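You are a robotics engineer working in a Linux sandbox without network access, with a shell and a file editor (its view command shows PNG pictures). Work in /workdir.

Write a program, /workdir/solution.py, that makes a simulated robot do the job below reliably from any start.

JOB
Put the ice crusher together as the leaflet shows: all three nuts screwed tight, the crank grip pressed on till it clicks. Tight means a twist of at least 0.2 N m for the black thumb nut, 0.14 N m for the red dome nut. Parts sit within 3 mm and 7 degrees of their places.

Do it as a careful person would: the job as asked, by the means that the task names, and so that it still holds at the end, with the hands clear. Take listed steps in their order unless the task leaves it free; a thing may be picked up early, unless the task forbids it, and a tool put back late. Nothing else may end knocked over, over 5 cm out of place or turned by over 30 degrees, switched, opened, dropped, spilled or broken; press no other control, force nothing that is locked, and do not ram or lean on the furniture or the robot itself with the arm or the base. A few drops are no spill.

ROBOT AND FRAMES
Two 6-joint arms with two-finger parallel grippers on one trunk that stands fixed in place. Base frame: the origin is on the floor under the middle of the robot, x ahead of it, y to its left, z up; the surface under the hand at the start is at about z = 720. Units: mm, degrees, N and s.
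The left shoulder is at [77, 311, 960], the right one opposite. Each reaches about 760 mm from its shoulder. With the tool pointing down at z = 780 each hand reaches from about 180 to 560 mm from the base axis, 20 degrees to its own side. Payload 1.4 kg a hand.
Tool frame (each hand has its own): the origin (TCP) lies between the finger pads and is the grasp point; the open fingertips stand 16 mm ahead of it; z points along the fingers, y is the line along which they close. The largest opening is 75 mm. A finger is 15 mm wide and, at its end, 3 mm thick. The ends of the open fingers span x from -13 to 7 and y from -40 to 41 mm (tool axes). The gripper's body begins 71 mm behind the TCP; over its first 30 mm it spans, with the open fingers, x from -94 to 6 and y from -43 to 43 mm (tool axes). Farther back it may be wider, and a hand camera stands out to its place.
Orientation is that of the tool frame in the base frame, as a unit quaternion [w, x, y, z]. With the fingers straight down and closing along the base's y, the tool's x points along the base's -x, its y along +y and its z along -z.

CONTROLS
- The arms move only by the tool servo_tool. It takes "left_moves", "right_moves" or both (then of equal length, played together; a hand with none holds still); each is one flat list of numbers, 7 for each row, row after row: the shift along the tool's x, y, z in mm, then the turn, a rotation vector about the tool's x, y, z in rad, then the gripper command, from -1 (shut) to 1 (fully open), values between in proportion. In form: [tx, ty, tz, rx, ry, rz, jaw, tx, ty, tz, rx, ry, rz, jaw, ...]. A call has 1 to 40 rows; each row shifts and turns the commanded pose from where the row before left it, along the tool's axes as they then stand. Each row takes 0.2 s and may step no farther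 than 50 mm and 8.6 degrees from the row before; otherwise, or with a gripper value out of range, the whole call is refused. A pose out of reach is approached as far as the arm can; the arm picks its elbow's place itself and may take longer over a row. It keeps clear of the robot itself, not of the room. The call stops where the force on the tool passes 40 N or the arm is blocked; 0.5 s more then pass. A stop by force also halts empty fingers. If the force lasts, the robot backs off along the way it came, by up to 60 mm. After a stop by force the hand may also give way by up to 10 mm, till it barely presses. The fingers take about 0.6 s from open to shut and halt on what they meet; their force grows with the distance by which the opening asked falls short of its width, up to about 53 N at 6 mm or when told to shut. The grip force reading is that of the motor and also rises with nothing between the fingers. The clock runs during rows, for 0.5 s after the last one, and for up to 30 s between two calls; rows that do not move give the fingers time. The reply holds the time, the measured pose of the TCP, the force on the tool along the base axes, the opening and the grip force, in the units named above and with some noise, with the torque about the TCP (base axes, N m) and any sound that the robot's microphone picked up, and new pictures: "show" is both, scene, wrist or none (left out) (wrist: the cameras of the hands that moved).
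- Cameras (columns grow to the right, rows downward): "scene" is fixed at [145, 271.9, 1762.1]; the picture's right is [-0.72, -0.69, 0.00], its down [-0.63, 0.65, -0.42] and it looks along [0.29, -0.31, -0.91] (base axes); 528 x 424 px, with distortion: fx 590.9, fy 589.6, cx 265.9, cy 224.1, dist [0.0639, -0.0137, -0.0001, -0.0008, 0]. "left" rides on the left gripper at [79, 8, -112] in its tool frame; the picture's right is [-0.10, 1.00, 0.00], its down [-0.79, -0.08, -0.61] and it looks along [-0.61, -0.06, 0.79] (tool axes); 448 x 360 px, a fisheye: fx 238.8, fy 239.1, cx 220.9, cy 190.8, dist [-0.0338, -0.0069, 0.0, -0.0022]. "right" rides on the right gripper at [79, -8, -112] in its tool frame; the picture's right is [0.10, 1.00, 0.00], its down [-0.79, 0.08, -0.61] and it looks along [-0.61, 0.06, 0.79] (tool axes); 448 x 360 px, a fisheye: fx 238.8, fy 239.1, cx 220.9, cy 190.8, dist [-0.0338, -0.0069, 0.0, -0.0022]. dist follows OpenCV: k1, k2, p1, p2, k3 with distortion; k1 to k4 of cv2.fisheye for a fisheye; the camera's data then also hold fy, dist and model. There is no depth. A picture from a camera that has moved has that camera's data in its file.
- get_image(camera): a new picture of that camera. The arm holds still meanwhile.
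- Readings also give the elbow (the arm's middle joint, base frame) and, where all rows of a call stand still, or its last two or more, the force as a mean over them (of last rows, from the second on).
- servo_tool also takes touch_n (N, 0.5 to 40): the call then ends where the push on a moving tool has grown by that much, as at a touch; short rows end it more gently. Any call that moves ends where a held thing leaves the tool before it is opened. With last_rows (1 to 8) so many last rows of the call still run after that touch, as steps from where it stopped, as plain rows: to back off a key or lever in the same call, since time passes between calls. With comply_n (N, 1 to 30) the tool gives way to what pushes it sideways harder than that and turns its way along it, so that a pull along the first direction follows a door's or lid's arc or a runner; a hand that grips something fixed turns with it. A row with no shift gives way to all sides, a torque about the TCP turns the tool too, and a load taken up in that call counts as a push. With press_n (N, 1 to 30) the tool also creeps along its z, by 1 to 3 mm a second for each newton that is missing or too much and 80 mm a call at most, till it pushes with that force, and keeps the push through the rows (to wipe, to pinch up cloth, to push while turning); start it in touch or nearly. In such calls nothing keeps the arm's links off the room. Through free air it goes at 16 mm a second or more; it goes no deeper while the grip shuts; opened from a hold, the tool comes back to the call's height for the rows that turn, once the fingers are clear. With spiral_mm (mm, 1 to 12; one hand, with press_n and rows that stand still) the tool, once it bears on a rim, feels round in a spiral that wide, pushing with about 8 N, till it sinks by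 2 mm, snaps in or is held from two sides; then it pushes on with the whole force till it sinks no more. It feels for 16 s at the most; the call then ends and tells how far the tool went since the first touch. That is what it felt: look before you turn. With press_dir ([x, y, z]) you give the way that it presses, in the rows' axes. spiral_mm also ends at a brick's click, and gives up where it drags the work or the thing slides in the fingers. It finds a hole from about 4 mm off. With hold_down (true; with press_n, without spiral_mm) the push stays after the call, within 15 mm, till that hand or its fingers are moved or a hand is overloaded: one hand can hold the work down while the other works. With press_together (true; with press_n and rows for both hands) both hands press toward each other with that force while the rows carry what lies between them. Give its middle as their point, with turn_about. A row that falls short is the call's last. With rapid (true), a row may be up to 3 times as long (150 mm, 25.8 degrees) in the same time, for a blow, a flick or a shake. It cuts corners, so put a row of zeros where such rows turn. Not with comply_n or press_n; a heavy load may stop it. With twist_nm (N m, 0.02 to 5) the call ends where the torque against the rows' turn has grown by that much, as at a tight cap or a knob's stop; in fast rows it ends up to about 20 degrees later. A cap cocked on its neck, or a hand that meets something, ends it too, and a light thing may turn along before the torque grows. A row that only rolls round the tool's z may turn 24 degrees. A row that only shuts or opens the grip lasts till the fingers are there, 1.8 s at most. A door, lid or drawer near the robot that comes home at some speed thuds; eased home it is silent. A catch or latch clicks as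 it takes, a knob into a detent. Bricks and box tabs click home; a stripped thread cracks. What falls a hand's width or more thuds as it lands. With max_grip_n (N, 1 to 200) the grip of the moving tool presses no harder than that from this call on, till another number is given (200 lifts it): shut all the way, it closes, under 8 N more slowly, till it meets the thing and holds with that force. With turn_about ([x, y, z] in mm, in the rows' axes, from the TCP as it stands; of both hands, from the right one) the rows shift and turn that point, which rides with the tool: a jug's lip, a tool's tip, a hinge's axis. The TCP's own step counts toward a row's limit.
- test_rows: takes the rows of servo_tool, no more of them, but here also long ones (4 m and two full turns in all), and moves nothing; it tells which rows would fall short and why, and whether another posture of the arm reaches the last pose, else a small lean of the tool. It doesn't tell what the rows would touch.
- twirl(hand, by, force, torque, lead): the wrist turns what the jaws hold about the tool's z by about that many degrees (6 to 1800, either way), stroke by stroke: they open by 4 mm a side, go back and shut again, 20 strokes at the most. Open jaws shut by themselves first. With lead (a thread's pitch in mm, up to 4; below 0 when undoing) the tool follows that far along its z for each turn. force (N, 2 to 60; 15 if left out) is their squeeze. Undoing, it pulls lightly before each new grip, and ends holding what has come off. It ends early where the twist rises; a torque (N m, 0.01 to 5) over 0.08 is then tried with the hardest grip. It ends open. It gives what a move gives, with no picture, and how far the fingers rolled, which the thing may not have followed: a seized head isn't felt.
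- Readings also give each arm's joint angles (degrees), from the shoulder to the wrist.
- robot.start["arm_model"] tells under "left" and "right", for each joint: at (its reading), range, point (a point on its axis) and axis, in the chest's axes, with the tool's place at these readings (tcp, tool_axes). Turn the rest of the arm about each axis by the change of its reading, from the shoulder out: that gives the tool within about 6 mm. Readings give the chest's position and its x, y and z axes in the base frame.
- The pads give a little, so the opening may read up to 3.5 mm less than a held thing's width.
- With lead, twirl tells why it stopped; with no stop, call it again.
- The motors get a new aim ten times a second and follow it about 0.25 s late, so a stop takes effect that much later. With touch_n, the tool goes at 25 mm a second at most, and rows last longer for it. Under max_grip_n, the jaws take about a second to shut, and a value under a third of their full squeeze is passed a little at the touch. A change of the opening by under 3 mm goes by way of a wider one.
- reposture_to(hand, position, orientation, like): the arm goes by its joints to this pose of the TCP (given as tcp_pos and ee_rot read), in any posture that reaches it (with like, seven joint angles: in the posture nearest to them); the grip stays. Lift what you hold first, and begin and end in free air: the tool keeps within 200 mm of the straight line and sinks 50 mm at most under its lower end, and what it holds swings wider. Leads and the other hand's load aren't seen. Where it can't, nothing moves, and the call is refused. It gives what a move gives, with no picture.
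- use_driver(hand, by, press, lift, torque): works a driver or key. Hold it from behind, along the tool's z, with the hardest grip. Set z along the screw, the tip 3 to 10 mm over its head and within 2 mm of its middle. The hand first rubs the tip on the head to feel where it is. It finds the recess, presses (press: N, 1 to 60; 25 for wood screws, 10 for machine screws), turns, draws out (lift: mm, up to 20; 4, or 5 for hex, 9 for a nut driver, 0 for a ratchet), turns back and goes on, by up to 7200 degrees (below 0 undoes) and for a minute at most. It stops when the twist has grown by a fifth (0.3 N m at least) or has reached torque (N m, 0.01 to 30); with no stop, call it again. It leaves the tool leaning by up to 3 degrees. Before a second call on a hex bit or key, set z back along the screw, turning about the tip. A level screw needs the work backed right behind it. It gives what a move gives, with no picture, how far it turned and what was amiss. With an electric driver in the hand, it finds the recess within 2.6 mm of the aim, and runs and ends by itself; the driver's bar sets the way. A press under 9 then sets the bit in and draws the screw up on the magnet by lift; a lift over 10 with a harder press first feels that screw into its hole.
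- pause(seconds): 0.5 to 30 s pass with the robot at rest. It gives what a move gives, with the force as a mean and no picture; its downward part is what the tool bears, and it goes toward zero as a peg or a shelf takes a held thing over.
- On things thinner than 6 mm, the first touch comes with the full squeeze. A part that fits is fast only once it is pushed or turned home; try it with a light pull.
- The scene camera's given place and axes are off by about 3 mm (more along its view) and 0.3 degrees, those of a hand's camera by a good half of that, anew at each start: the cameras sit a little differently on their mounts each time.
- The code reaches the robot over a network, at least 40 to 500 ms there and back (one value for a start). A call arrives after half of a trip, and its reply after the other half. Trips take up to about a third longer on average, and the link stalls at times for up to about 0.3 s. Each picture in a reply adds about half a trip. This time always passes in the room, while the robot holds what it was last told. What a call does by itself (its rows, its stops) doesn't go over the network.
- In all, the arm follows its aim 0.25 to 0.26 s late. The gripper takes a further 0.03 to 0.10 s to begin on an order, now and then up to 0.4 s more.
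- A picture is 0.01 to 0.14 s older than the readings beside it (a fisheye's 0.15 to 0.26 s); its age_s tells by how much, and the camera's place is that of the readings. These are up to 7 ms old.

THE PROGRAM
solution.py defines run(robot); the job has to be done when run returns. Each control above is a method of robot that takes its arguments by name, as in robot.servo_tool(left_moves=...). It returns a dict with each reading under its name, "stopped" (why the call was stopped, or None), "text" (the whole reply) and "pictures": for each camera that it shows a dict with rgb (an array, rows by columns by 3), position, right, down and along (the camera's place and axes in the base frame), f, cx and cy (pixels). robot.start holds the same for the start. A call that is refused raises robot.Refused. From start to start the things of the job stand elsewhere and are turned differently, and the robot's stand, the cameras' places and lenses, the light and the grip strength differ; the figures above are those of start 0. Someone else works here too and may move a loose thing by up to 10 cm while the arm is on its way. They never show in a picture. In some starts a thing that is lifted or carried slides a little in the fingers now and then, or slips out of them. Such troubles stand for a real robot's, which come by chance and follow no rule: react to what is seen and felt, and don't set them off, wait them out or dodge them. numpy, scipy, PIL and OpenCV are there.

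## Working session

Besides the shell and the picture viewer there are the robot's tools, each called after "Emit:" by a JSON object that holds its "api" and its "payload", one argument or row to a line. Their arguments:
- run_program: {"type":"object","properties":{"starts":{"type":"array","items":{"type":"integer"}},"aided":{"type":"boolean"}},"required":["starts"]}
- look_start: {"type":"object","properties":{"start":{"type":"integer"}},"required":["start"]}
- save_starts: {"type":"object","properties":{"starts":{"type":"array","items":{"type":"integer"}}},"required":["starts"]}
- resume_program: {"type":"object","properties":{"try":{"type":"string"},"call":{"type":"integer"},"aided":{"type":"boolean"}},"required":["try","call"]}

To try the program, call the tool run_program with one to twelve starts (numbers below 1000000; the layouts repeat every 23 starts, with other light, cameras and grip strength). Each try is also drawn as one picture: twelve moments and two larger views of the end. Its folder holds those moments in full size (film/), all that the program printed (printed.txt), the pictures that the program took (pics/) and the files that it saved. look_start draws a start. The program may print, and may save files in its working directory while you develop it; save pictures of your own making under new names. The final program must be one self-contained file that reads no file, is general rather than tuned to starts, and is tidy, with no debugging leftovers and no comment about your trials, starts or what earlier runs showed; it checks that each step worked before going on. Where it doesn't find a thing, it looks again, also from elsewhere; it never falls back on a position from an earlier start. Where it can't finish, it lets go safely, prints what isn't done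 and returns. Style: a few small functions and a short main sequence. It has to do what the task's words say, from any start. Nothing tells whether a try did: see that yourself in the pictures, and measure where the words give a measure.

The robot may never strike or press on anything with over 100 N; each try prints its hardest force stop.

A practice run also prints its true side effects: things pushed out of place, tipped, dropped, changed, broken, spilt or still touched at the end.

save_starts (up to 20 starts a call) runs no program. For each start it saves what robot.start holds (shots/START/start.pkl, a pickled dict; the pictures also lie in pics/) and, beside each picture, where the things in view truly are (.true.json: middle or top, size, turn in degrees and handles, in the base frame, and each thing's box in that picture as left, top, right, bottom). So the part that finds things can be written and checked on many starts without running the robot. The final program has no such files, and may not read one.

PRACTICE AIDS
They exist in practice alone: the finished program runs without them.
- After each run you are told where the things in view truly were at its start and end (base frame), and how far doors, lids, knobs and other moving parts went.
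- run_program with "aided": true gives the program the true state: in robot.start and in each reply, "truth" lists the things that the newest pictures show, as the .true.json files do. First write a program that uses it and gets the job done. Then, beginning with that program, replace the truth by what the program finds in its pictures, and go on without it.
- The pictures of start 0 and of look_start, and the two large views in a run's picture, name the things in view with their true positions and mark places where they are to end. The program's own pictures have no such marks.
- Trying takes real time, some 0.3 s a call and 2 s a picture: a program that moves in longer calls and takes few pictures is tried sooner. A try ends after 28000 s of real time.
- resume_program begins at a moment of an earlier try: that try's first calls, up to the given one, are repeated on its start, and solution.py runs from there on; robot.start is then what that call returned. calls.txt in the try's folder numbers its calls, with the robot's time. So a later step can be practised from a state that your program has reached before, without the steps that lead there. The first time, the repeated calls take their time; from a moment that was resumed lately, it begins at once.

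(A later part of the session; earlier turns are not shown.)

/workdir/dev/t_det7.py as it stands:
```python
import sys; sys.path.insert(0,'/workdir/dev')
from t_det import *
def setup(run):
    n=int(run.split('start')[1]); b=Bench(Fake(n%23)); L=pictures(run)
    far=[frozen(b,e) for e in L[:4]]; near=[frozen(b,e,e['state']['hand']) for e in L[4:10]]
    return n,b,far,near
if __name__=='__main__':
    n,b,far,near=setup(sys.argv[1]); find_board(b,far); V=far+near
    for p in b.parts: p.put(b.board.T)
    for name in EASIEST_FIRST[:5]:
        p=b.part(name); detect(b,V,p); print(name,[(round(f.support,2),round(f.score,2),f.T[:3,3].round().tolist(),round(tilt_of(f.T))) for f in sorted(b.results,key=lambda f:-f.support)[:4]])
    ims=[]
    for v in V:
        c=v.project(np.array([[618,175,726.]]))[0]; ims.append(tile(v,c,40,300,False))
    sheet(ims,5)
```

```bash
cd /workdir; cat src/60_plan*; ls runs/037_start54 runs/037_start54/pics | head -40; cat runs/037_start54/printed.txt | head -30; head -60 runs/037_start54/calls.txt
```

```text
# ---------------------------------------------------------------- choosing a hand and a pinch

HOVER = 45
PITCHES, ODD_PITCHES = (0, 15, 30, 42, 52), (-45, -36, -28, 58)
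FINGERTIP = np.array([(7, 0, 14.5), (0, 0, 16), (-9, 0, 12), (-28, 0, -14)])
POST = np.array([STUD, 0, 0])
TURNS, HUB_FLATS = range(0, 360, 15), (-30, 30, 150, 210)


def raised(T, by):
    return shift(z=by) @ T


def turned(T, degrees):
    return pose(T[:3, 3], (spin(2, degrees) @ T)[:3, :3])


def withdrawn(T, by):
    """A hand's pose farther up, with the same things between its fingers; near the chest it also moves ahead."""
    way = np.array([.5 * (T[0, 3] < 215), 0, 1])
    return shift(*by * (way - T[:3, 1] * (T[:3, 1] @ way))) @ T


def span(part, pinch):
    """How wide a part is between the pads: at the crank's pin, from foot to top, or across its axis."""
    if part.name == 'crank' and pinch[0, 3] > PIN / 2:
        return 5.2
    return np.ptp(part.skin[:, 2]) if abs(pinch[2, 1]) > .7 else KINDS[part.name].width


def pinch_at(tip, pitch, aside=0):
    """The hand's pose in a part's frame with the fingertips at this height."""
    drop = -moved(aimed(0, pitch), FINGERTIP)[:, 2].min()
    return shift(-1.5 - pitch / (20 if pitch > 0 else 6.5), aside, tip + drop) @ aimed(0, pitch)


def pinches(name, pitches):
    """The hand's possible poses in a part's frame, each with its pitch."""
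    kind, places = KINDS[name], [spin(2, turn) for turn in (HUB_FLATS if name == 'crank' else TURNS)]
    if name == 'stand':
        places = [shift(STUD) @ place for place in places if place[0, 0] < .6]
    for tip, pitch, s in itertools.product(kind.tips, pitches, SIDES if kind.aside else (1,)):
        if name != 'stand' or pitch >= 30 + 10 * (tip < 70):
            yield from ((place @ pinch_at(tip, pitch, s * kind.aside), pitch) for place in places)


class Chooser:
    """Rates poses of a hand by how well they are reached and how clear of things they are."""

    def __init__(self, bench, part=None):
        self.room, self.known, self.mishaps, self.rotor = Room(bench, part), {}, bench.mishaps, bench.part('rotor')
        self.chest = bench.chest.skin[bench.chest.skin[:, 0] > 120]

    def cost(self, arm, T, width, heights, fine=0):
        """Fine moves want a well bent elbow."""
        key = arm.side, width, heights, fine, *T[:3].round(1).ravel()
            self.known[key] = self.rate(arm, T, width, heights, fine)

    def rate(self, arm, T, width, heights, fine):
        joints = np.array([arm.model.joints_for(withdrawn(T, h)) for h in (heights[0], heights[-1])])
        free = min(map(leeway, joints))
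        if free < 0:
            return np.inf
        hulls = hand_hulls(arm, min(width, 75))
        gap = min(self.room.limb_gap(arm.model.pose_at(q), q) for q in joints) - 3
        for at in (withdrawn(T, h) for h in heights if gap >= 2.5):
            gap = min(gap, self.room.gap(hulls, at, 12), self.chest_gap(hulls, at))
        if gap < 2.5:
            return np.inf
        straight = max(75 - joints[:, 2].mean(), 0) ** 2 / 300
        unlucky = sum(abs(joints[0] - q).max() < 20 for side, q in self.mishaps if side == arm.side)
        return 12 / (free + 3) + 12 / gap + abs(joints[0, 4:]).sum() / 60 + fine * straight + 1.5 * unlucky

    def chest_gap(self, hulls, T):
        """The robot keeps its hand, and the camera a little less so, away from its chest."""
        points = moved(inv(T), self.chest[np.linalg.norm(self.chest - T[:3, 3], axis=1) < 200])
        return min(hull.distance(points - offset).min(initial=99) - (3 if k == 3 else 16)
                   for k, (hull, offset) in enumerate(hulls))

    def opening(self, arm, part, pinch):
        """The cost of pinching a part, and the opening to come down with: a narrower one if there is little room."""
        for spare, risk in ((26, 0), (13, 2)):
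            width = span(part, pinch) + spare
            cost = self.cost(arm, part.T @ pinch, width, (0, 20, HOVER), .3) + risk
            if cost < np.inf:
                shut = self.room.gap(hand_hulls(arm, span(part, pinch)), part.T @ pinch, 3)
                return cost if shut > 1.5 else np.inf, width
        return cost, width

    def taking(self, arm, part, pinch):
        return self.opening(arm, part, pinch)[0]

    def fitting(self, arm, part, goal, pinch):
        """The cost of fitting a part that is held so, if its seat is at the goal."""
        kind, width, T = KINDS[part.name], span(part, pinch), goal @ pinch
        heights = kind.release, (kind.release + kind.entry) / 2, kind.entry + 10, kind.clear + 25
        return self.cost(arm, T, width + 10, heights) + self.cost(arm, T, width, (kind.entry,), 3) / 3

    def meshing(self, arm, crank, goal, pinch, trial):
        """The cost of the handier of the two turns from the goal that fit the rotor's hexagon, and that turn."""
        turn = (heading(self.rotor.T[:2, 0]) + trial - heading(goal[:2, 0])) % 60
        return min((min(self.fitting(arm, crank, goal @ spin(2, a), pinch), 999) + abs(a) / 40, a) for a in (turn, turn - 60))

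    def swinging(self, arm, crank, goal, pinch):
        """The crank goes on only where the hexagon lets it, and is then swung to the goal."""
        costs = [self.meshing(arm, crank, goal, pinch, trial)[0] for trial in (-12, 12)]
        return (sum(costs) + self.fitting(arm, crank, goal, pinch)) / 3 if max(costs) < 999 else np.inf


def choose(bench, part, goals):
    """The best (arm, pinch, goal) by which one pinch takes the part to one of the goals; None if there is none."""
    chooser, best = Chooser(bench, part), (np.inf, None)
    rate = chooser.swinging if part.name == 'crank' else chooser.fitting
    for arm, (pinch, pitch) in itertools.product(bench.arms, pinches(part.name, PITCHES) if tilt_of(part.T) < 45 else ()):
        cost = abs(pitch - 15) / 25 + chooser.taking(arm, part, pinch)
        for goal in goals if cost < best[0] else ():
            total = cost + rate(arm, part, goal, pinch)
            if total < best[0]:
                best = total, (arm, pinch, goal)
    return best[1]


def grasps(bench, part):
    """Every (cost, arm, pinch) that takes a loose part, whichever way up it lies; less firm ones are the last resort."""
    chooser, tilt, pitches = Chooser(bench, part), tilt_of(part.T), PITCHES + ODD_PITCHES
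    if tilt < 45:
        frames = glide(part.T, settled(part, part.T), 14)[:1 + (tilt > 15)]
        firm = [inv(part.T) @ frame @ pinch for frame in frames for pinch, _ in pinches(part.name, pitches)]
    else:
        waist = moved(part.T, (KINDS[part.name].tips[0] + 6) * UP)
        floor = bench.ground(waist[None])[0]
        yaws = TURNS if tilt > 135 else heading(part.T[:2, 2]) + np.arange(0, 360, 90 if part.radius < 25 else 180)
        firm = [inv(part.T) @ shift(*waist[:2], floor) @ spin(2, yaw) @ pinch_at(max(waist[2] - floor - 7, 2.5), pitch)
                for yaw in yaws for pitch in pitches]
        firm = [raised(pinch, max(2 - moved(pinch, FINGERTIP)[:, 2].min(), 0) * (pinch[2, 2] < -.3)) for pinch in firm]
        firm = [pinch for pinch in firm
                if all(hull.distance(moved(inv(pinch), part.skin) - offset).min() > 1
                       for hull, offset in hand_hulls(bench.arms[0], min(span(part, pinch) + 26, 75)))]

    def rated(options, risk):
        costs = [(chooser.taking(arm, part, pinch) + risk, arm, pinch) for pinch in options for arm in bench.arms]
        return [option for option in costs if option[0] < np.inf]

    options = rated(firm, 0)
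    if min((cost for cost, _, _ in options), default=9) > 5:
        hands = [part.T @ pinch for pinch in firm]
        eased = [raised(T, 4.5) for T in hands] + [shift(*s * 4.5 * np.cross(UP, T[:3, 1])) @ T for T in hands for s in SIDES]
        eased += [turned(T, a) for T in hands for a in (-15, 15) if 45 < tilt < 135]
        options += rated([inv(part.T) @ T for T in eased], 1.5)
        if part.name == 'crank' and tilt < 15:
            options += rated([shift(PIN) @ spin(2, turn) @ pinch_at(11, pitch) for turn in TURNS for pitch in PITCHES], 4)
    return sorted(options, key=lambda option: option[0])


class Rests:
    """The free places on the board for a part, the nearest to the stand and the robot first."""

    def __init__(self, bench, part):
        self.part, self.board, self.chooser = part, bench.board.T, Chooser(bench, part)
        self.taken = cKDTree(np.vstack([self.chooser.room.few, *bench.kept_free])[:, :2])
        grid = moved(self.board, np.array(list(itertools.product(range(-260, 261, 26), range(-121, 122, 22), [9]))))
        room = self.taken.query(grid[:, :2])[0] - np.ptp(part.skin[:, 1]) / 2
        liking = np.linalg.norm(grid - bench.part('stand').T[:3, 3] * [.7, .7, 1], axis=1) - 4 * np.minimum(room, 50)
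        self.spots = [grid[k] for k in np.argsort(liking) if room[k] > 14]

    def ways(self, arm, pinch, spot, tilt):
        """Each (cost, hand's pose) for setting the part down at a spot, with its axis tilted about so far."""
        part = self.part
        for pitch in (-30, -15, *PITCHES):
            held = aimed(0, pitch) @ inv(pinch)
            skin, askew = moved(held, part.skin), abs(tilt_of(held) - tilt)
            foot = np.r_[moved(held, part.middle)[:2], skin[:, 2].min()]
            for turn in TURNS if askew < 22 else ():
                place = shift(*spot) @ spin(2, turn) @ shift(*-foot)
                points, T = moved(place, skin[::9]), place @ aimed(0, pitch)
                cost = askew / 4 + self.chooser.cost(arm, T, span(part, pinch) + 14, (0, HOVER), .3)
                if (cost < np.inf and (abs(moved(inv(self.board), points)[:, :2]) < [296, 146]).all()
                        and self.taken.query(points[:, :2])[0].min() > 12):
                    yield cost, T


def choose_detour(bench, part, goals):
    """The (arm, pinch, hand's pose) for laying a part down so that it is easier to take to its seat, or None."""
    rests, options, tilt = Rests(bench, part), {}, 90 * round(tilt_of(part.T) / 90)
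    for cost, arm, pinch in grasps(bench, part):
        options.setdefault((arm, round(pinch[2, 2], 1), round(pinch[2, 0], 1)), (cost, arm, pinch))
    for aim, spot in itertools.product(sorted({max(tilt - 90, 0), tilt}), rests.spots[:12] + rests.spots[12::6]):
        plans = [(cost + more, arm, pinch, T) for cost, arm, pinch in options.values()
                 for more, T in rests.ways(arm, pinch, spot, aim)]
        alike, tried = 30 if aim == 90 or part.name in WINGED else 360, set()
        for _, arm, pinch, T in sorted(plans, key=lambda plan: plan[0]):
            facing_way = heading((T @ inv(pinch))[:2, 2 if aim == 90 else 0]) % 360 // alike
            if facing_way not in tried and promising(bench, part, T @ inv(pinch), goals):
                return arm, pinch, T
            tried.add(facing_way)


def settled(part, T):
    """The pose into which a part tips when it is let go at T: on its foot, on its side or on its head."""
    tilt, middle = tilt_of(T), moved(T, part.middle)
    by = (90 * round(tilt / 90) - tilt) * unit(np.cross(UP, T[:3, 2]))
    return from_twist(np.r_[middle, by]) @ shift(*-middle) @ T


def promising(bench, part, T, goals):
    """Whether, from T, one more pinch would take the part to its seat, or onto its foot if it lies on its side."""
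    before = part.local, part.parent, part.info
    bench.lay(part, settled(part, T))
    if tilt_of(T) > 45:
        good = any(cost < 6 and pinch[2, 2] < -.6 for cost, _, pinch in grasps(bench, part))
    else:
        good = not goals or choose(bench, part, goals) is not None
    part.put(*before)
    return good


def on_its_edge(part):
    return part.name == 'crank' and 45 < tilt_of(part.T) < 135


def choose_rake(bench, part):
    """The (arm, hand's pose from the part's summit, stroke) that draw a far part in or tip the crank over, or None."""
    chooser, around, options, top = Chooser(bench, part), Chooser(bench), [], summit(part)
    for arm in bench.arms:
        out = (part.T - arm.model.shoulder)[:3, 3] * [1, 1, 0]
        if on_its_edge(part):
            way, start, length, hands = -unit(part.T[:3, 2] * [1, 1, 0]), (17, 14), 31, ((0,), PITCHES, (-40, -20, 0, 20, 40))
        elif np.linalg.norm(out) > 670:
            way, start, length, hands = -unit(out), (part.radius + 4, 3.5), 48, ((-90, 90), (46, 50, 54, 58), (-12, 0, 12))
        else:
            continue
        for roll, pitch, turn in itertools.product(*hands):
            T = shift(*-start[0] * way - start[1] * UP) @ aimed(heading(out) + turn, pitch) @ spin(2, roll) @ shift(z=-15)
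            cost = sum(chooser.cost(arm, shift(*top + k * length * way) @ T, 0, (0, 30)) for k in (0, .5, 1)) + abs(turn) / 6
            if on_its_edge(part):
                cost += around.cost(arm, shift(*top) @ T, 0, (0, 15)) + pitch / 25
            if cost < np.inf:
                options.append((cost, (arm, T, length * way)))
    return min(options, key=lambda option: option[0])[1] if options else None


def summit(part):
    return np.r_[moved(part.T, part.middle)[:2], moved(part.T, part.skin)[:, 2].max()]


def hindrance(bench, part):
    """The loose part that keeps the hands from another one, or None."""
    loose = [other for other in bench.known[1:] if other.parent is None and other is not part]
    for other in sorted(loose, key=lambda other: np.linalg.norm((other.T - part.T)[:2, 3]) - other.radius)[:3]:
        info, other.info = other.info, None
        freed = grasps(bench, part)
        other.info = info
        if freed:
            return other


def barred(bench):
    """The loose parts that the growing assembly would keep the hands from."""
    future, parts, furniture = {'stand': bench.part('stand')}, [], bench.furniture
    for part, (name, x) in zip(bench.parts[1:], STEPS):
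        if part in bench.known and part.parent is None and not any(cost < 7 for cost, _, _ in grasps(bench, part)):
            parts.append(part)
        future[name] = Body(name, SHAPES[name], shift(x, 0, KINDS[name].seat), future[KINDS[name].base])
        bench.furniture = bench.furniture + [future[name]]
    bench.furniture = furniture
    return parts


def facing(T, other):
    """The stand is alike at both ends: T, or T turned end for end, whichever is more like the other pose."""
    return T @ spin(2, 180 * (T[:3, 0] @ other[:3, 0] < 0))


def trailed(T, post):
    """The stand's pose once a post has been pulled to this point; it swings about the other one."""
    return shift(*post[:2], BOARD) @ spin(2, heading(post - moved(T, -POST))) @ shift(*-POST)


def choose_pull(bench, stand, berth):
    """The (arm, pinch, stand's pose) that pull the post which lags most some way toward its place."""
    ends = [(T, moved(facing(berth, T) - T, POST)) for T in (stand.T, stand.T @ spin(2, 180))]
    for T, way in sorted(ends, key=lambda end: -np.linalg.norm(end[1])):
        stand.put(T, None, FLAT)
        plan = choose(bench, stand, [trailed(T, moved(T, POST) + unit(way) * np.clip(np.linalg.norm(way), 10, 55))])
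        if plan:
            return plan
    raise Setback('no hand can pull the stand nearer')


def handy(bench, T, reach):
    """Whether a stand at T is well within reach, with the board under both posts."""
    points = moved(T, np.outer((0, -1, 1), POST))
    radii = np.hypot(points[:, 0] - 60, abs(points[:, 1]) - 300)
    return radii[0] < reach and radii.max() < reach + 25 and points[:, 0].min() > 300 and bench.ground(points, -5).min() == BOARD


def glide(start, end, pace):
    """Poses on the way from one pose to another, at most so many mm or degrees apart."""
    step = to_twist(inv(start) @ end)
    return [start @ from_twist(step * k) for k in np.linspace(0, 1, int(np.linalg.norm(step) / pace) + 2)]


def choose_berth(bench, stand):
    """The nearest place within reach to drag the stand to, and the parts that lie in the way."""
    plate, options = stand.solids[0], []
    loose = [(part, moved(part.T, thinned(part.skin, 8))) for part in bench.known if not part.parent and part is not stand]
    for x, y, turn in itertools.product(range(-150, 151, 25), range(-60, 61, 15), (-20, 0, 20)):
        T = bench.board.T @ shift(x, y, BOARD - TABLE) @ spin(2, turn)
        T = facing(T, stand.T)
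        if handy(bench, T, 520) and (bench.ground(moved(T, plate.corners)) == BOARD).all():
            way = [inv(at) for at in glide(stand.T, T, 20)]
            blocking = [part for part, skin in loose if min(plate.distance(moved(back, skin)).min() for back in way) < 18]
            cost = np.linalg.norm(to_twist(inv(stand.T) @ T)) + sum(15 + part.radius for part in blocking)
            options.append((cost, T, blocking))
    if not options:
        raise Setback('there is no place within reach for the stand')
    return min(options, key=lambda option: option[0])[1:]


def choose_view(bench, point, arms, skip=0, distances=(60, 110, 170, 240)):
    """A hand and a pose from which its camera sees a point well; skip passes over the best ones."""
    chooser, options = Chooser(bench), []
    for arm, pitch, turn, distance in itertools.product(arms, (0, 20, 40), (-45, 0, 45), distances):
        yaw = heading(point - arm.model.shoulder[:3, 3]) + turn
        T = shift(*point) @ aimed(yaw, pitch) @ shift(-40 + distance / 4, 0, -distance)
        cost, eye = chooser.cost(arm, T, 75, (-12, 0)), (T @ arm.camera.local)[:3, 3]
        if cost < np.inf:
            aims = point + 12 * np.array([(1, 0, 0), (-1, 0, 0), (0, 1, 0), (0, -1, 0), (0, 0, 1)]) - eye
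            hidden = cast(bench.known, eye, unit(aims))[0] < np.linalg.norm(aims, axis=1) - 35
            options.append((cost + distance * (1 + pitch / 70) / 60 + 2 * hidden.sum(), arm, T))
    if not options:
        raise Setback('no place to look from')
    return sorted(options, key=lambda option: option[0])[3 * skip % len(options)][1:]


def choose_strokes(bench, nut, axis):
    """The (arm, pinch, first and last angle) that turn a nut about its axis farthest in one stroke."""
    room, turns, best = Room(bench, nut), np.arange(-240, 241, 5), (-np.inf, None)
    for arm, pitch in itertools.product(bench.arms, (15, 30, 42, 52, 62)):
        pinch, hulls = pinch_at(3.5, pitch), hand_hulls(arm, KINDS[nut.name].width + 10)
        poses = [axis @ spin(2, turn) @ pinch for turn in turns]
        joints = np.array([[arm.model.joints_for(raised(T, h)) for h in (0, 30)] for T in poses])
        runs, count = ndimage.label([min(map(leeway, q)) > 3 and q[0, 2] > 40 and room.gap(hulls, T, 6) > 3
                                     for T, q in zip(poses, joints)])
        for run in range(1, count + 1):
            arc = turns[runs == run]
            worth = min(np.ptp(arc), 200) - pitch
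            if np.ptp(arc) >= 60 and worth > best[0]:
                best = worth, (arm, pinch, min(arc[-1] - 5, arc.mean() + 100), max(arc[0] + 5, arc.mean() - 100))
    return best[1]


runs/037_start54:
calls.txt
film
film.png
pics
printed.txt
solution.py

runs/037_start54/pics:
000_left.json
000_left.png
000_right.json
000_right.png
000_scene.json
000_scene.png
006_left.json
006_left.png
010_left.json
010_left.png
016_right.json
016_right.png
020_right.json
020_right.png
024_right.json
024_right.png
030_left.json
030_left.png
033_left.json
033_left.png
037_left.json
037_left.png
040_left.json
040_left.png
044_left.json
044_left.png
051_right.json
051_right.png
055_right.json
055_right.png
059_right.json
Setback: the rotor has slipped out.
Setback: the hopper has missed the studs.
Setback: the nut is not where it should be.
Setback: the fingers missed the nut.
Setback: the fingers missed the nut.
Setback: the fingers missed the nut.
Setback: the fingers missed the nut.
Setback: the fingers missed the nut.
Setback: the fingers missed the nut.
Setback: the fingers missed the nut.
Setback: the fingers missed the nut.
Stopped: the nut could not be fitted. Not done: nut, lid, crank, dome, grip.
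1 3.2 s servo_tool
2 4.0 s reposture_to
3 8.0 s servo_tool
4 8.8 s reposture_to
5 8.8 s get_image
6 12.3 s servo_tool
7 13.1 s reposture_to
8 13.1 s get_image
9 17.6 s servo_tool
10 18.4 s reposture_to
11 20.8 s servo_tool
12 21.5 s reposture_to
13 21.6 s get_image
14 24.9 s servo_tool
15 25.6 s reposture_to
16 25.7 s get_image
17 30.9 s servo_tool
18 31.6 s reposture_to
19 31.7 s get_image
20 34.8 s servo_tool
21 35.6 s reposture_to
22 39.2 s servo_tool
23 39.9 s reposture_to
24 40.0 s get_image
25 42.5 s servo_tool
26 43.3 s reposture_to
27 43.3 s get_image
28 47.0 s servo_tool
29 47.8 s reposture_to
30 47.9 s get_image
31 50.0 s servo_tool
32 50.7 s reposture_to
33 50.8 s get_image
34 54.1 s servo_tool
35 54.9 s reposture_to
36 54.9 s get_image
37 83.4 s servo_tool
38 84.2 s reposture_to
39 90.0 s servo_tool
40 90.7 s reposture_to
41 90.8 s get_image
42 98.0 s servo_tool
43 98.7 s reposture_to
44 98.8 s get_image
45 122.8 s servo_tool
46 123.6 s reposture_to
47 123.7 s get_image
48 125.4 s servo_tool
49 126.6 s servo_tool
50 126.7 s get_image
51 128.4 s servo_tool
52 129.5 s servo_tool
53 131.0 s servo_tool
54 132.8 s servo_tool
55 132.8 s get_image
56 139.5 s servo_tool
57 140.2 s reposture_to
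58 140.3 s get_image
59 142.1 s servo_tool
60 143.3 s servo_tool
```

```bash
cd /workdir; ls runs/037_start54/pics/*.png | sed 's/.*\///' | tr '\n' ' '; cat dev/pm.py; cat src/40_arm*
```

```text
000_left.png 000_right.png 000_scene.png 006_left.png 010_left.png 016_right.png 020_right.png 024_right.png 030_left.png 033_left.png 037_left.png 040_left.png 044_left.png 051_right.png 055_right.png 059_right.png 062_right.png 068_right.png 072_right.png 078_right.png 091_right.png 097_left.png 100_left.png 104_left.png 108_left.png 113_left.png 126_left.png 133_right.png 136_right.png 140_right.png 143_right.png 148_right.png 158_right.png 161_right.png 167_left.png 169_left.png 173_left.png 177_left.png 183_left.png 193_left.png 200_right.png 202_right.png 212_right.png 215_right.png 218_right.png 224_left.png 230_right.png 232_right.png 237_right.png 240_right.png 243_right.png 251_right.png 254_right.png 256_right.png 260_right.png 264_right.png 272_right.png 298_right.png 303_right.png 309_left.png 314_right.png 317_right.png 320_right.png 324_right.png 326_right.png 330_right.png 333_right.png 337_right.png 351_right.png 354_right.png 356_right.png 363_right.png 366_right.png 372_right.png 375_right.png 377_right.png 382_right.png 385_right.png 390_right.png 405_right.png 409_right.png 435_right.png 458_right.png 482_right.png 505_right.png 530_right.png 533_right.png 543_left.png 548_right.png 551_right.png 556_left.png 561_right.png 566_right.png 571_right.png 583_left.png 588_right.png 591_right.png 596_left.png 602_right.png 605_right.png 610_right.png 624_left.png 629_right.png 632_right.png 638_left.png 643_right.png 646_right.png 650_right.png 655_right.png 658_right.png 664_right.png 667_right.png 671_right.png 674_right.png 677_right.png 680_right.png 682_right.png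 693_left.png 698_right.png 701_right.png 707_left.png 712_right.png 717_left.png 719_left.png 728_left.png 733_right.png 736_right.png 742_left.png 747_right.png 752_left.png 755_left.png 764_left.png 769_right.png 772_right.png 778_left.png 783_right.png 786_right.png 788_right.png 799_left.png 804_right.png 807_right.png 812_left.png 818_right.png 821_right.png 823_right.png 834_left.png 839_right.png 842_right.png 847_left.png 853_right.png 858_left.png 860_left.png """montage of raw pictures: pm.py run n n n [crop=x0,y0,x1,y1] [cols=] [z=]"""
import sys,glob,cv2,numpy as np
o=dict(a.split('=') for a in sys.argv if '=' in a); a=[a for a in sys.argv[1:] if '=' not in a]
x0,y0,x1,y1=map(int,o.get('crop','0,0,448,360').split(',')); z=float(o.get('z',1)); cols=int(o.get('cols',3)); T=[]
for n in a[1:]:
    f=glob.glob(f'/workdir/runs/{a[0]}/pics/{int(n):03d}_*.png')[0]; im=cv2.resize(cv2.imread(f)[::-1,::-1][y0:y1,x0:x1],None,fx=z,fy=z,interpolation=cv2.INTER_CUBIC)
    cv2.putText(im,f.split('/')[-1][:-4],(4,16),0,.5,(0,255,255),1); T.append(im)
T+=[T[0]*0]*(-len(T)%cols); cv2.imwrite('/workdir/tmp/m.png',np.vstack([np.hstack(T[i:i+cols]) for i in range(0,len(T),cols)]))
# ---------------------------------------------------------------- the arms

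LOWEST, HIGHEST = np.array([-130, -80, 28, -82, -80, -110.]), np.array([130, 112, 168, 83, 80, 110.])
JERK = np.array([.25, .3, .45, .3, .3, .3])          # the least that a stuck joint moves when it breaks loose
STIFF = np.array([1.4, 1.4, 1.4, .175, .175, .175])  # N m for each degree by which a joint trails its command
FOREARM, ELBOW_BEND = np.hypot(60, 245), np.arctan2(60, 245)


def forward(q):
    """The tool's pose in the shoulder's frame."""
    return (spin(2, q[0]) @ shift(20) @ spin(1, q[1]) @ shift(z=264) @ spin(1, q[2]) @ shift(-60, 0, 245)
            @ spin(1, q[3]) @ shift(z=74) @ spin(0, -q[4]) @ spin(2, q[5]) @ shift(44, 0, 166.35))


def backward(T):
    """The joint angles for a pose in the shoulder's frame; the elbow is straight if it is too far."""
    wrist = moved(T, np.array([-44, 0, -166.35]))
    M = spin(2, -heading(wrist)) @ T
    lean = np.arctan2(M[0, 2], M[2, 2]) % (2 * np.pi)
    r, z = np.hypot(*wrist[:2]) - 20 - 74 * np.sin(lean), wrist[2] - 74 * np.cos(lean)
    bend = np.arccos(np.clip((r * r + z * z - 264 ** 2 - FOREARM ** 2) / (2 * 264 * FOREARM), -1, 1))
    upper = np.arctan2(r, z) - np.arctan2(FOREARM * np.sin(bend), 264 + FOREARM * np.cos(bend))
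    return np.array([heading(wrist) * DEG, upper, bend + ELBOW_BEND, lean - upper - bend - ELBOW_BEND,
                     np.arcsin(np.clip(M[1, 2], -1, 1)), np.arctan2(M[1, 0], M[1, 1])]) / DEG


def fold_left(q):
    """How much farther the elbow may bend before the hand meets its own arm."""
    return np.interp(q[3], (0, 35, 55, 82), (174, 143, 134, 129)) + abs(q[5]) / 8 - q[2]


def leeway(q):
    """How far the joints are from their limits."""
    return min((q - LOWEST).min(), (HIGHEST - q).min(), fold_left(q))


def levers(q):
    """How the tool's position changes with each joint (mm a degree)."""
    return (np.array([forward(q + d)[:3, 3] for d in .1 * np.eye(6)]) - forward(q)[:3, 3]).T / .1


def strain(q):
    """How far each joint's command must lead for the hand to lift with 1 N."""
    return levers(q)[2] / (1000 * DEG) / STIFF


def aimed(yaw, pitch):
    """A tool that points down, with its fingers swung ahead by the pitch, toward the heading yaw."""
    return spin(2, yaw) @ spin(1, 180 - pitch)


class Kinematics:
    """Links an arm's readings to its true pose, and learns their errors from the pictures (a Kalman filter).

    The errors: offsets of the joints, of the shoulder and of the tool, and a rest that fades as the arm moves on.
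    """
    REST = np.array([1.5, 1.5, 1.5, .3, .3, .3])

    def __init__(self, sign):
        self.shoulder, self.error = shift(60, 300 * sign, 960), np.zeros(24)
        self.last = np.array([0, 35, 90, 45, 0, 0.])
        self.spread = np.diag(np.r_[1, 1, 1, 3, 2.5, 1.5, [12] * 3, [.7] * 3, [1.5] * 3, [.5] * 3, self.REST] ** 2)
        self.learn(self.last, self.shoulder @ forward(self.last), firmness(7, 7, 7, 99, 99, 99))

    def pose_at(self, q, error=None):
        e = self.error if error is None else error
        return self.shoulder @ from_twist(e[6:12]) @ forward(q + e[:6]) @ from_twist(e[12:18] + e[18:])

    def joints_for(self, T):
        return backward(self.ends[0] @ T @ self.ends[1]) - self.error[:6]

    def slopes(self, q):
        back = inv(self.pose_at(q))
        return np.array([to_twist(back @ self.pose_at(q, self.error + d)) for d in .01 * np.eye(24)]).T / .01

    def expect(self, q):
        """The true pose to expect at these joints, and how firmly."""
        keep = np.r_[np.ones(18), np.full(6, np.exp(-np.linalg.norm(q - self.last) / 30 - .1))]
        self.error, self.last = self.error * keep, q
        self.spread = self.spread * np.outer(keep, keep) + np.diag((1 - keep ** 2) * np.tile(self.REST, 4) ** 2)
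        J = self.slopes(q)
        return self.pose_at(q), np.linalg.inv(J @ self.spread @ J.T)

    def learn(self, q, T, gained):
        """Takes in the best guess of the true pose at these joints, and the information that a picture added."""
        J = self.slopes(q)
        cross = self.spread @ J.T
        for _ in range(2):
            self.error = self.error + cross @ np.linalg.solve(J @ cross, to_twist(inv(self.pose_at(q)) @ T))
        self.spread = self.spread - cross @ np.linalg.solve(np.eye(6) + gained @ J @ cross, gained) @ cross.T
        self.ends = inv(self.shoulder @ from_twist(self.error[6:12])), inv(from_twist(self.error[12:18] + self.error[18:]))


class Arm:
    """One arm with its gripper and camera; its moves make up for the joints' friction."""

    def __init__(self, robot, side):
        self.robot, self.side, self.sign = robot, side, 1 if side == 'left' else -1
        self.model, self.jaw, self.load, self.pinch, self.clicked = Kinematics(self.sign), 1, None, None, False
        self.hand, self.hulls = Body('hand'), hand_body(self.sign)
        self.palm = Body('palm', [box('hand', (-94, 8), (-70, 70), (-100, -63))], parent=self.hand, gap=30)
        self.fingers = [Body('finger', finger(s), parent=self.hand, gap=30) for s in SIDES]
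        self.friction, self.sag = np.array([.3, 1.15, .78, .75, .63, .45]), np.zeros(6)
        self.read(robot.start)
        mount = inv(self.model.shoulder @ forward(self.q)) @ camera_pose(robot.start['pictures'][side])
        self.camera = Body('camera', local=mount, parent=self.hand, info=firmness(2.5, 2.5, 2.5, .01, .01, .01))
        self.command = self.q

    def read(self, reply):
        """Takes in a reply's readings; the tool's position makes the rounded joint angles finer."""
        j, mirror = reply[self.side + '_joint angles'], -self.sign
        q = np.array([mirror * j[0], j[1], j[3], j[4], mirror * (90 - j[5]), mirror * j[6]])
        J, gap = levers(q), reply[self.side + '_tcp_pos'] - (self.model.shoulder @ forward(q))[:3, 3]
        self.q = q + J.T @ np.linalg.solve(J @ J.T + 8 * np.eye(3), gap)
        self.reply, self.width, self.twist = reply, reply[self.side + '_width'], reply[self.side + '_moment'][2]
        self.clicked |= any(sound in reply['text'].partition('heard')[2] for sound in ('snap', 'click'))
        self.hand.put(self.model.pose_at(self.q))
        for s, body in zip(SIDES, self.fingers):
            body.local = shift(y=s * self.width / 2)

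    def rows(self, commands):
        """The rows that take the commanded pose through these joint angles."""
        rows, here = [], forward(self.command)
        for there in map(forward, commands):
            step = to_twist(inv(here) @ there)
            count = int(max(np.linalg.norm(step[:3]) / 49, np.linalg.norm(step[3:]) / 8.5)) + 1
            for k in range(count):
                back = from_twist(step * -k / count)[:3, :3]
                rows.append([*back @ step[:3] / count, *step[3:] * DEG / count, self.jaw])
            here = there
        return np.array(rows)

    def send(self, commands, **options):
        """Plays joint commands; tells whether they ran to their end."""
        rows = self.rows(commands)
        for k in range(0, len(rows), 40):
            self.read(self.robot.servo_tool(**{self.side + '_moves': rows[k:k + 40].ravel().tolist()}, **options))
            if self.reply['stopped'] or 'out of reach' in self.reply['text']:
                self.command = self.q
                if self.load and 'left the tool' in self.reply['text']:
                    raise Setback(f'the {self.load.name} has slipped out')
                return False
        self.command = commands[-1]
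        return True

    def neutral(self, q):
        """The command that holds the joints at q with friction to spare on both sides."""
        return q + self.sag + (KINDS[self.load.name].weight * strain(q) if self.load else 0)

    def follow(self, path, rest=2, free=True, **options):
        """Moves through joint angles, one row each, with the command ahead of each joint by its friction."""
        commands, way, at, start = [], np.zeros(6), self.q, self.q
        for q in path:
            moves = abs(q - at) > .08
            way, at = np.where(moves, np.sign(q - at), way), np.where(moves, q, at)
            commands.append(self.neutral(at) + way * self.friction)
        done = self.send(commands + commands[-1:] * rest, **options)
        if done and free:
            short = np.clip(at - self.q, -.8, .8) * (way != 0)
            short = np.where(abs(self.q - start) > .15, short, way * np.maximum(abs(short) - JERK, 0))
            self.sag = np.clip(.95 * self.sag + .25 * short, -.7, .7)
            self.friction = np.clip(self.friction + .2 * way * short, .15, 1.8)
        return done

    def line(self, T, pace):
        """Joint angles along the straight way to a pose, so many mm a row."""
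        here = self.hand.T
        step = to_twist(inv(here) @ T)
        count = int(max(np.linalg.norm(step[:3]) / pace, np.linalg.norm(step[3:]) / 7)) + 1
        return [self.model.joints_for(here @ from_twist(step * k / count)) for k in range(1, count + 1)]

    def go(self, T, pace=12, within=np.inf, **options):
        """Moves straight to a pose, and corrects till the tool is within so many mm of it."""
        done = self.follow(self.line(T, pace), **options)
        for _ in range(3):
            if done and np.linalg.norm((inv(T) @ self.hand.T)[:3, 3]) > within:
                goal = self.model.joints_for(T)
                done = self.follow([np.where(abs(goal - self.q) > .6 * JERK, goal, self.q)])
        return done

    def slopes(self, points):
        """How points of the hand move with each joint (mm a degree)."""
        own, here = moved(inv(self.hand.T), points), self.model.pose_at(self.q)
        return np.stack([moved(self.model.pose_at(self.q + d) - here, own) for d in .1 * np.eye(6)], -1) / .1

    def nudge(self, points, by):
        """Shifts points of the hand sideways by the wrist alone, which spares them the jerks of the big joints."""
        joints, step = [3, 4, 5][:len(points) + 1], np.zeros(6)
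        J = self.slopes(points)[:, :2].reshape(-1, 6)
        step[joints] = np.linalg.lstsq(J[:, joints], by[:, :2].ravel(), rcond=None)[0].clip(-3, 3)
        step *= abs(step) > .11
        run_up = -.5 * np.sign(step) * (abs(step) < JERK)
        self.follow(self.q + np.vstack([run_up] * 3 * int(run_up.any()) + [np.linspace(run_up, step, 5)[1:]]))

    def shoulder_step(self, up):
        return np.array([0, up / levers(self.q)[2, 1], 0, 0, 0, 0])

    def hoist(self, up):
        """Lifts the hand by the shoulder alone."""
        self.follow(self.q + np.linspace(0, 1, 4)[1:, None] * self.shoulder_step(up), free=False)

    def pushing(self, push):
        """The command with which the hand pushes straight down on what it touches."""
        return self.neutral(self.q) - push * strain(self.q) + [0, self.friction[1] * (push > 0), 0, 0, 0, 0]

    def lean(self, drop, push):
        """Sinks by the shoulder alone by so many mm and then pushes down; friction holds the other joints."""
        start, slack = self.neutral(self.q), .7 * self.friction + [0, np.inf, 0, 0, 0, 0]
        goal = start + self.shoulder_step(-drop) + np.clip(self.pushing(push) - start, -slack, slack)
        self.send([*np.linspace(start, goal, 4)[1:], *[goal] * 4])

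    def bear(self, push):
        goal = self.pushing(push)
        self.send([*np.linspace(self.command, goal, 5)[1:], goal, goal])

    def rub(self, start, end, sways):
        """Creeps from one command to another while the three joints of the wrist sway by these angles."""
        waves = np.sin(np.outer(np.arange(1, 13), [0, 0, 0, 2, 3, 2]) * np.pi / 12)
        self.send(np.linspace(start, end, 12) + waves * [0, 0, 0, *sways])

    def haul(self, poses):
        """Drags something heavy through poses that lie 2 mm apart; the command gains whatever the arm lags."""
        for _ in range(20):
            k = np.argmin([np.linalg.norm((T - self.hand.T)[:3, 3]) for T in poses])
            if k >= len(poses) - 2 or np.linalg.norm(self.reply[self.side + '_contact_force']) > 30:
                break
            goal = self.command + self.model.joints_for(poses[min(k + 7, len(poses) - 1)]) - self.q
            self.send([*np.linspace(self.command, goal, 4)[1:], goal])
        self.send(np.linspace(self.command, self.neutral(self.q), 6)[1:])

    def anchor(self):
        """Gives the command afresh, since a stop or many rows leave it a little unknown."""
        command = self.neutral(self.q)
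        T = self.model.shoulder @ forward(command)
        turn = np.roll(Rotation.from_matrix(T[:3, :3]).as_quat(), 1)
        with contextlib.suppress(self.robot.Refused):
            self.read(self.robot.reposture_to(hand=self.side, position=T[:3, 3].tolist(), orientation=turn.tolist()))
            self.command = command

    def set_jaw(self, width):
        """The fingers go to this opening during the next move."""
        self.jaw = float(np.clip(width / 37.5 - 1, -1, 1))

    def open_to(self, width, force=200):
        self.set_jaw(width)
        self.send([self.command], max_grip_n=force)
```

View /workdir/runs/037_start54/film.png

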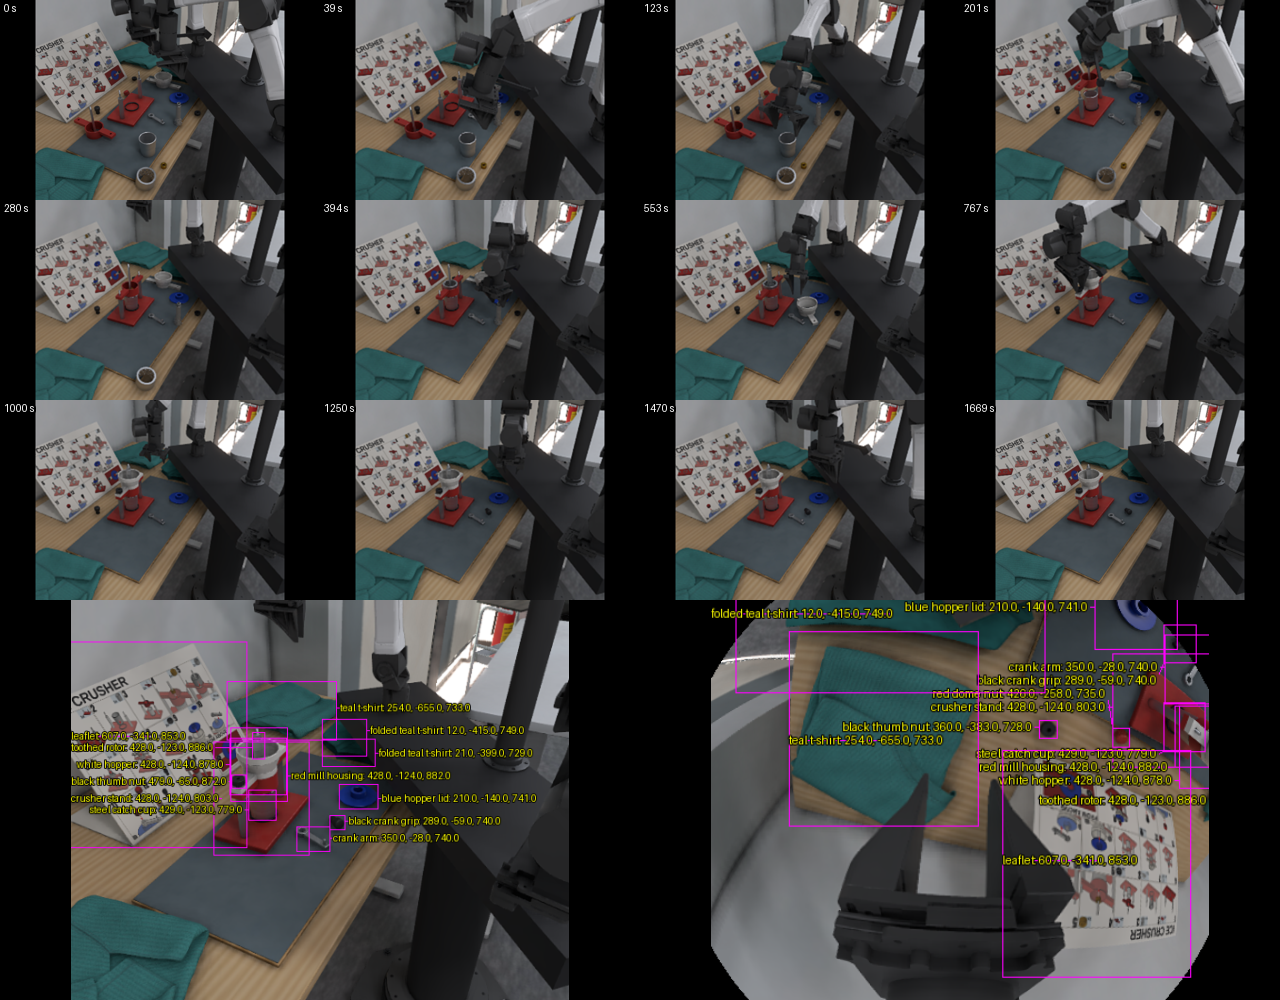

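```bash
cd /workdir; python3 dev/pm.py 037_start54 533 543 548 551 556 561 566 571 583 588 591 596 cols=4 z=0.9
```

```text
(no output)
```

View /workdir/tmp/m.png

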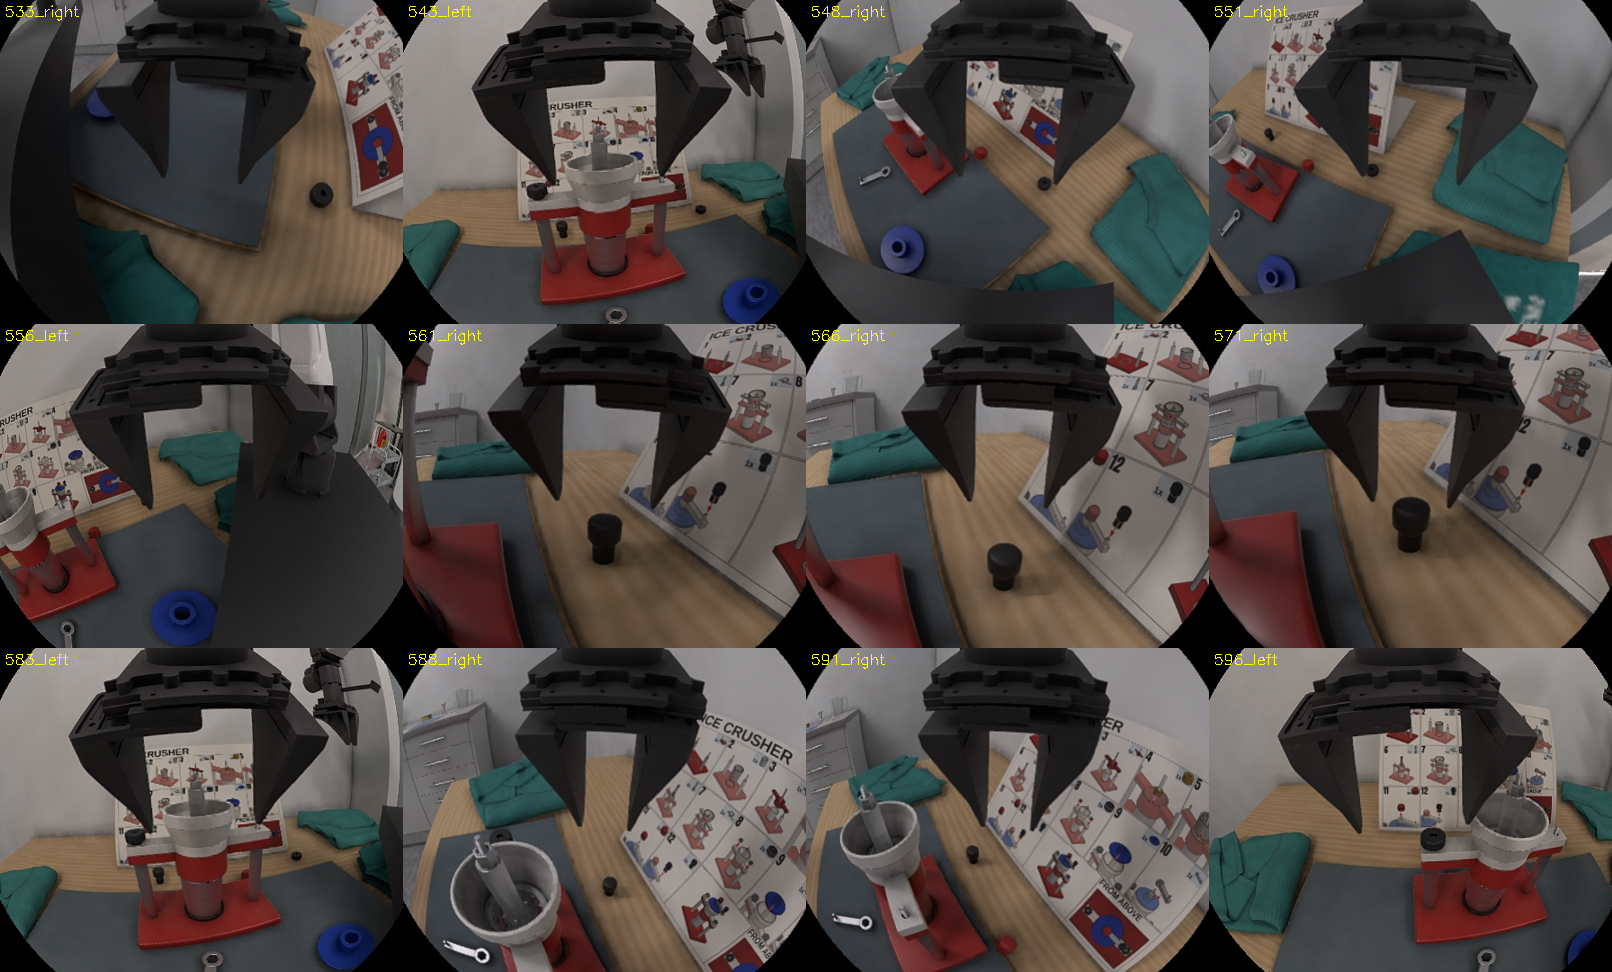

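```bash
cd /workdir; python3 dev/pm.py 037_start54 6 10 16 20 24 30 33 37 40 44 51 55 cols=4 z=0.9
```

```text
(no output)
```

View /workdir/tmp/m.png

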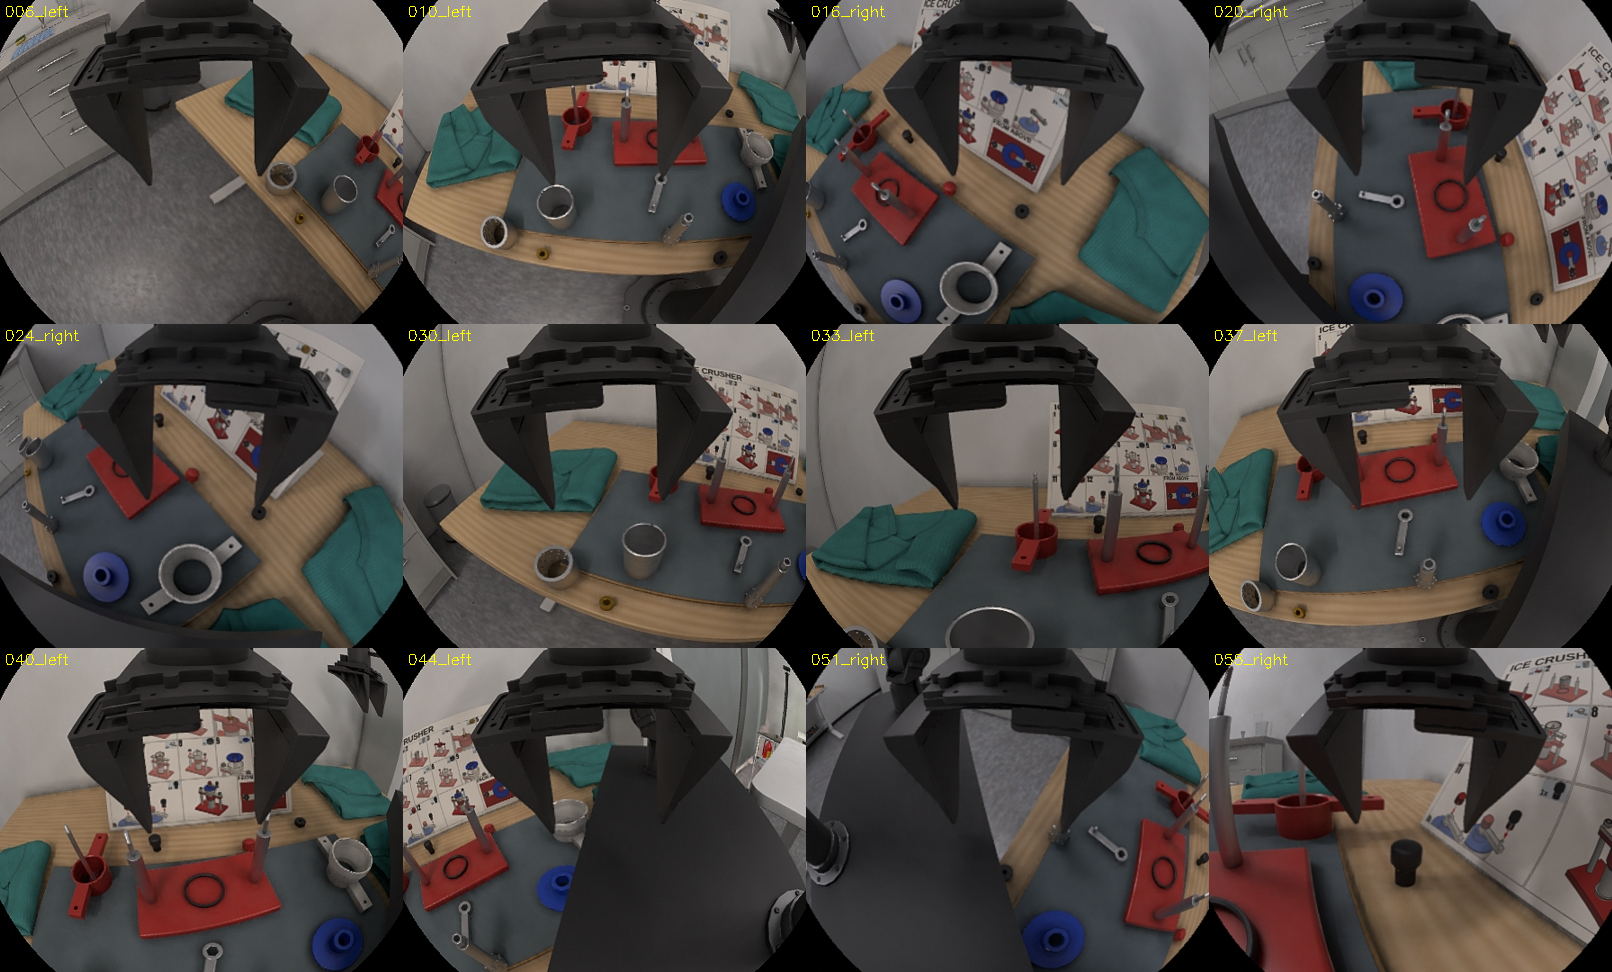

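```bash
cd /workdir; cat dev/t_surv.py; cat dev/load.py; cat dev/build.py; cat dev/ed.py; ls runs | sed 's/_start.*//' | uniq -c | tr '\n' ' '; df -h . | tail -1; ls runs/035_start31
```

```text
import sys; sys.path.insert(0,'/workdir/dev')
from t_det7 import *
for run in sys.argv[1:]:
    n,b,far,near=setup(run); find_board(b,far); V=far+near; TR=truth_of(n%23)
    for p in b.parts: p.put(b.board.T)
    detect(b,far,b.part('stand')); s=run[4:]
    for p in sorted(b.parts,key=lambda p:EASIEST_FIRST.index(p.name)):
        ok=detect(b,V,p)
        if not ok: s+=' | %s LOST'%p.name; continue
        c=moved(p.T,p.middle); R=[f for f in b.results if np.linalg.norm(moved(f.T,p.middle)-c)<14]
        t=min((t for t in TR if NAMES[t['name']]==p.name),key=lambda t:np.linalg.norm(t['centre']-c))
        g=lambda F:'%.0f/%.2f'%max(((f.edges,f.support) for f in F),default=(0,0))
        flat=[f for f in R if tilt_of(f.T)<5]; lean=[f for f in R if 5<=tilt_of(f.T)<45]; ly=[f for f in R if 45<=tilt_of(f.T)<135]
        if ly and max(f.edges for f in ly)>.5*max([f.edges for f in flat+lean]+[0]) or tilt_of(p.T)>3 or t['tilt']>3:
            s+=' | %s T%d/%.0f flat %s lean %s ly %s'%(p.name,t['tilt'],tilt_of(p.T),g(flat),g(lean),g(ly))
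    print(s,flush=True)
import glob, types, sys, pickle, numpy as np, os
os.environ.setdefault('OMP_NUM_THREADS', '1')
np.set_printoptions(precision=2, suppress=True, linewidth=200)
def source(upto='99'):
    return ''.join(open(f).read() for f in sorted(glob.glob('/workdir/src/*.py')) if os.path.basename(f)[:2] <= upto)
def load(upto='99'):
    S = types.ModuleType('S'); sys.modules['S'] = S
    for f in sorted(glob.glob('/workdir/src/*.py')):
        if os.path.basename(f)[:2] <= upto: exec(compile(open(f).read(), f, 'exec'), S.__dict__)
    return S
import sys; sys.path.insert(0,'/workdir/dev')
from load import source
open('/workdir/solution.py','w').write(source().rstrip('\n')+'\n')
def sub(f,a,b):
    f='/workdir/'+f if '/' in f else [p for p in __import__('glob').glob('/workdir/src/*.py') if f in p][0]
    s=open(f).read(); assert s.count(a)==1,(f,s.count(a),a); open(f,'w').write(s.replace(a,b))
def cut(f,a,b,new):
    f=[p for p in __import__('glob').glob('/workdir/src/*.py') if f in p][0]; s=open(f).read(); assert s.count(a)==1,(a,s.count(a)); i=s.index(a); j=s.index(b,i); open(f,'w').write(s[:i]+new+s[j:])
      1 003       1 004       1 005       2 006       1 007       1 008       1 009       1 010       1 011       1 012       1 013       1 014       1 015       1 016       1 017       1 018       1 019       1 020       1 021       1 022       1 023       1 024      12 025       1 026       1 027       6 028      12 029       1 030      12 031       1 032      12 033      12 034      12 035       1 036      12 037 /dev/vda        252G  3.4G   78G   5% /
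calls.txt
ck_0.pkl
ck_1.pkl
ck_10.pkl
ck_11.pkl
ck_2.pkl
ck_3.pkl
ck_4.pkl
ck_5.pkl
ck_6.pkl
ck_7.pkl
ck_8.pkl
ck_9.pkl
dev.txt
film
film.png
log.pkl
pics
printed.txt
solution.py
```

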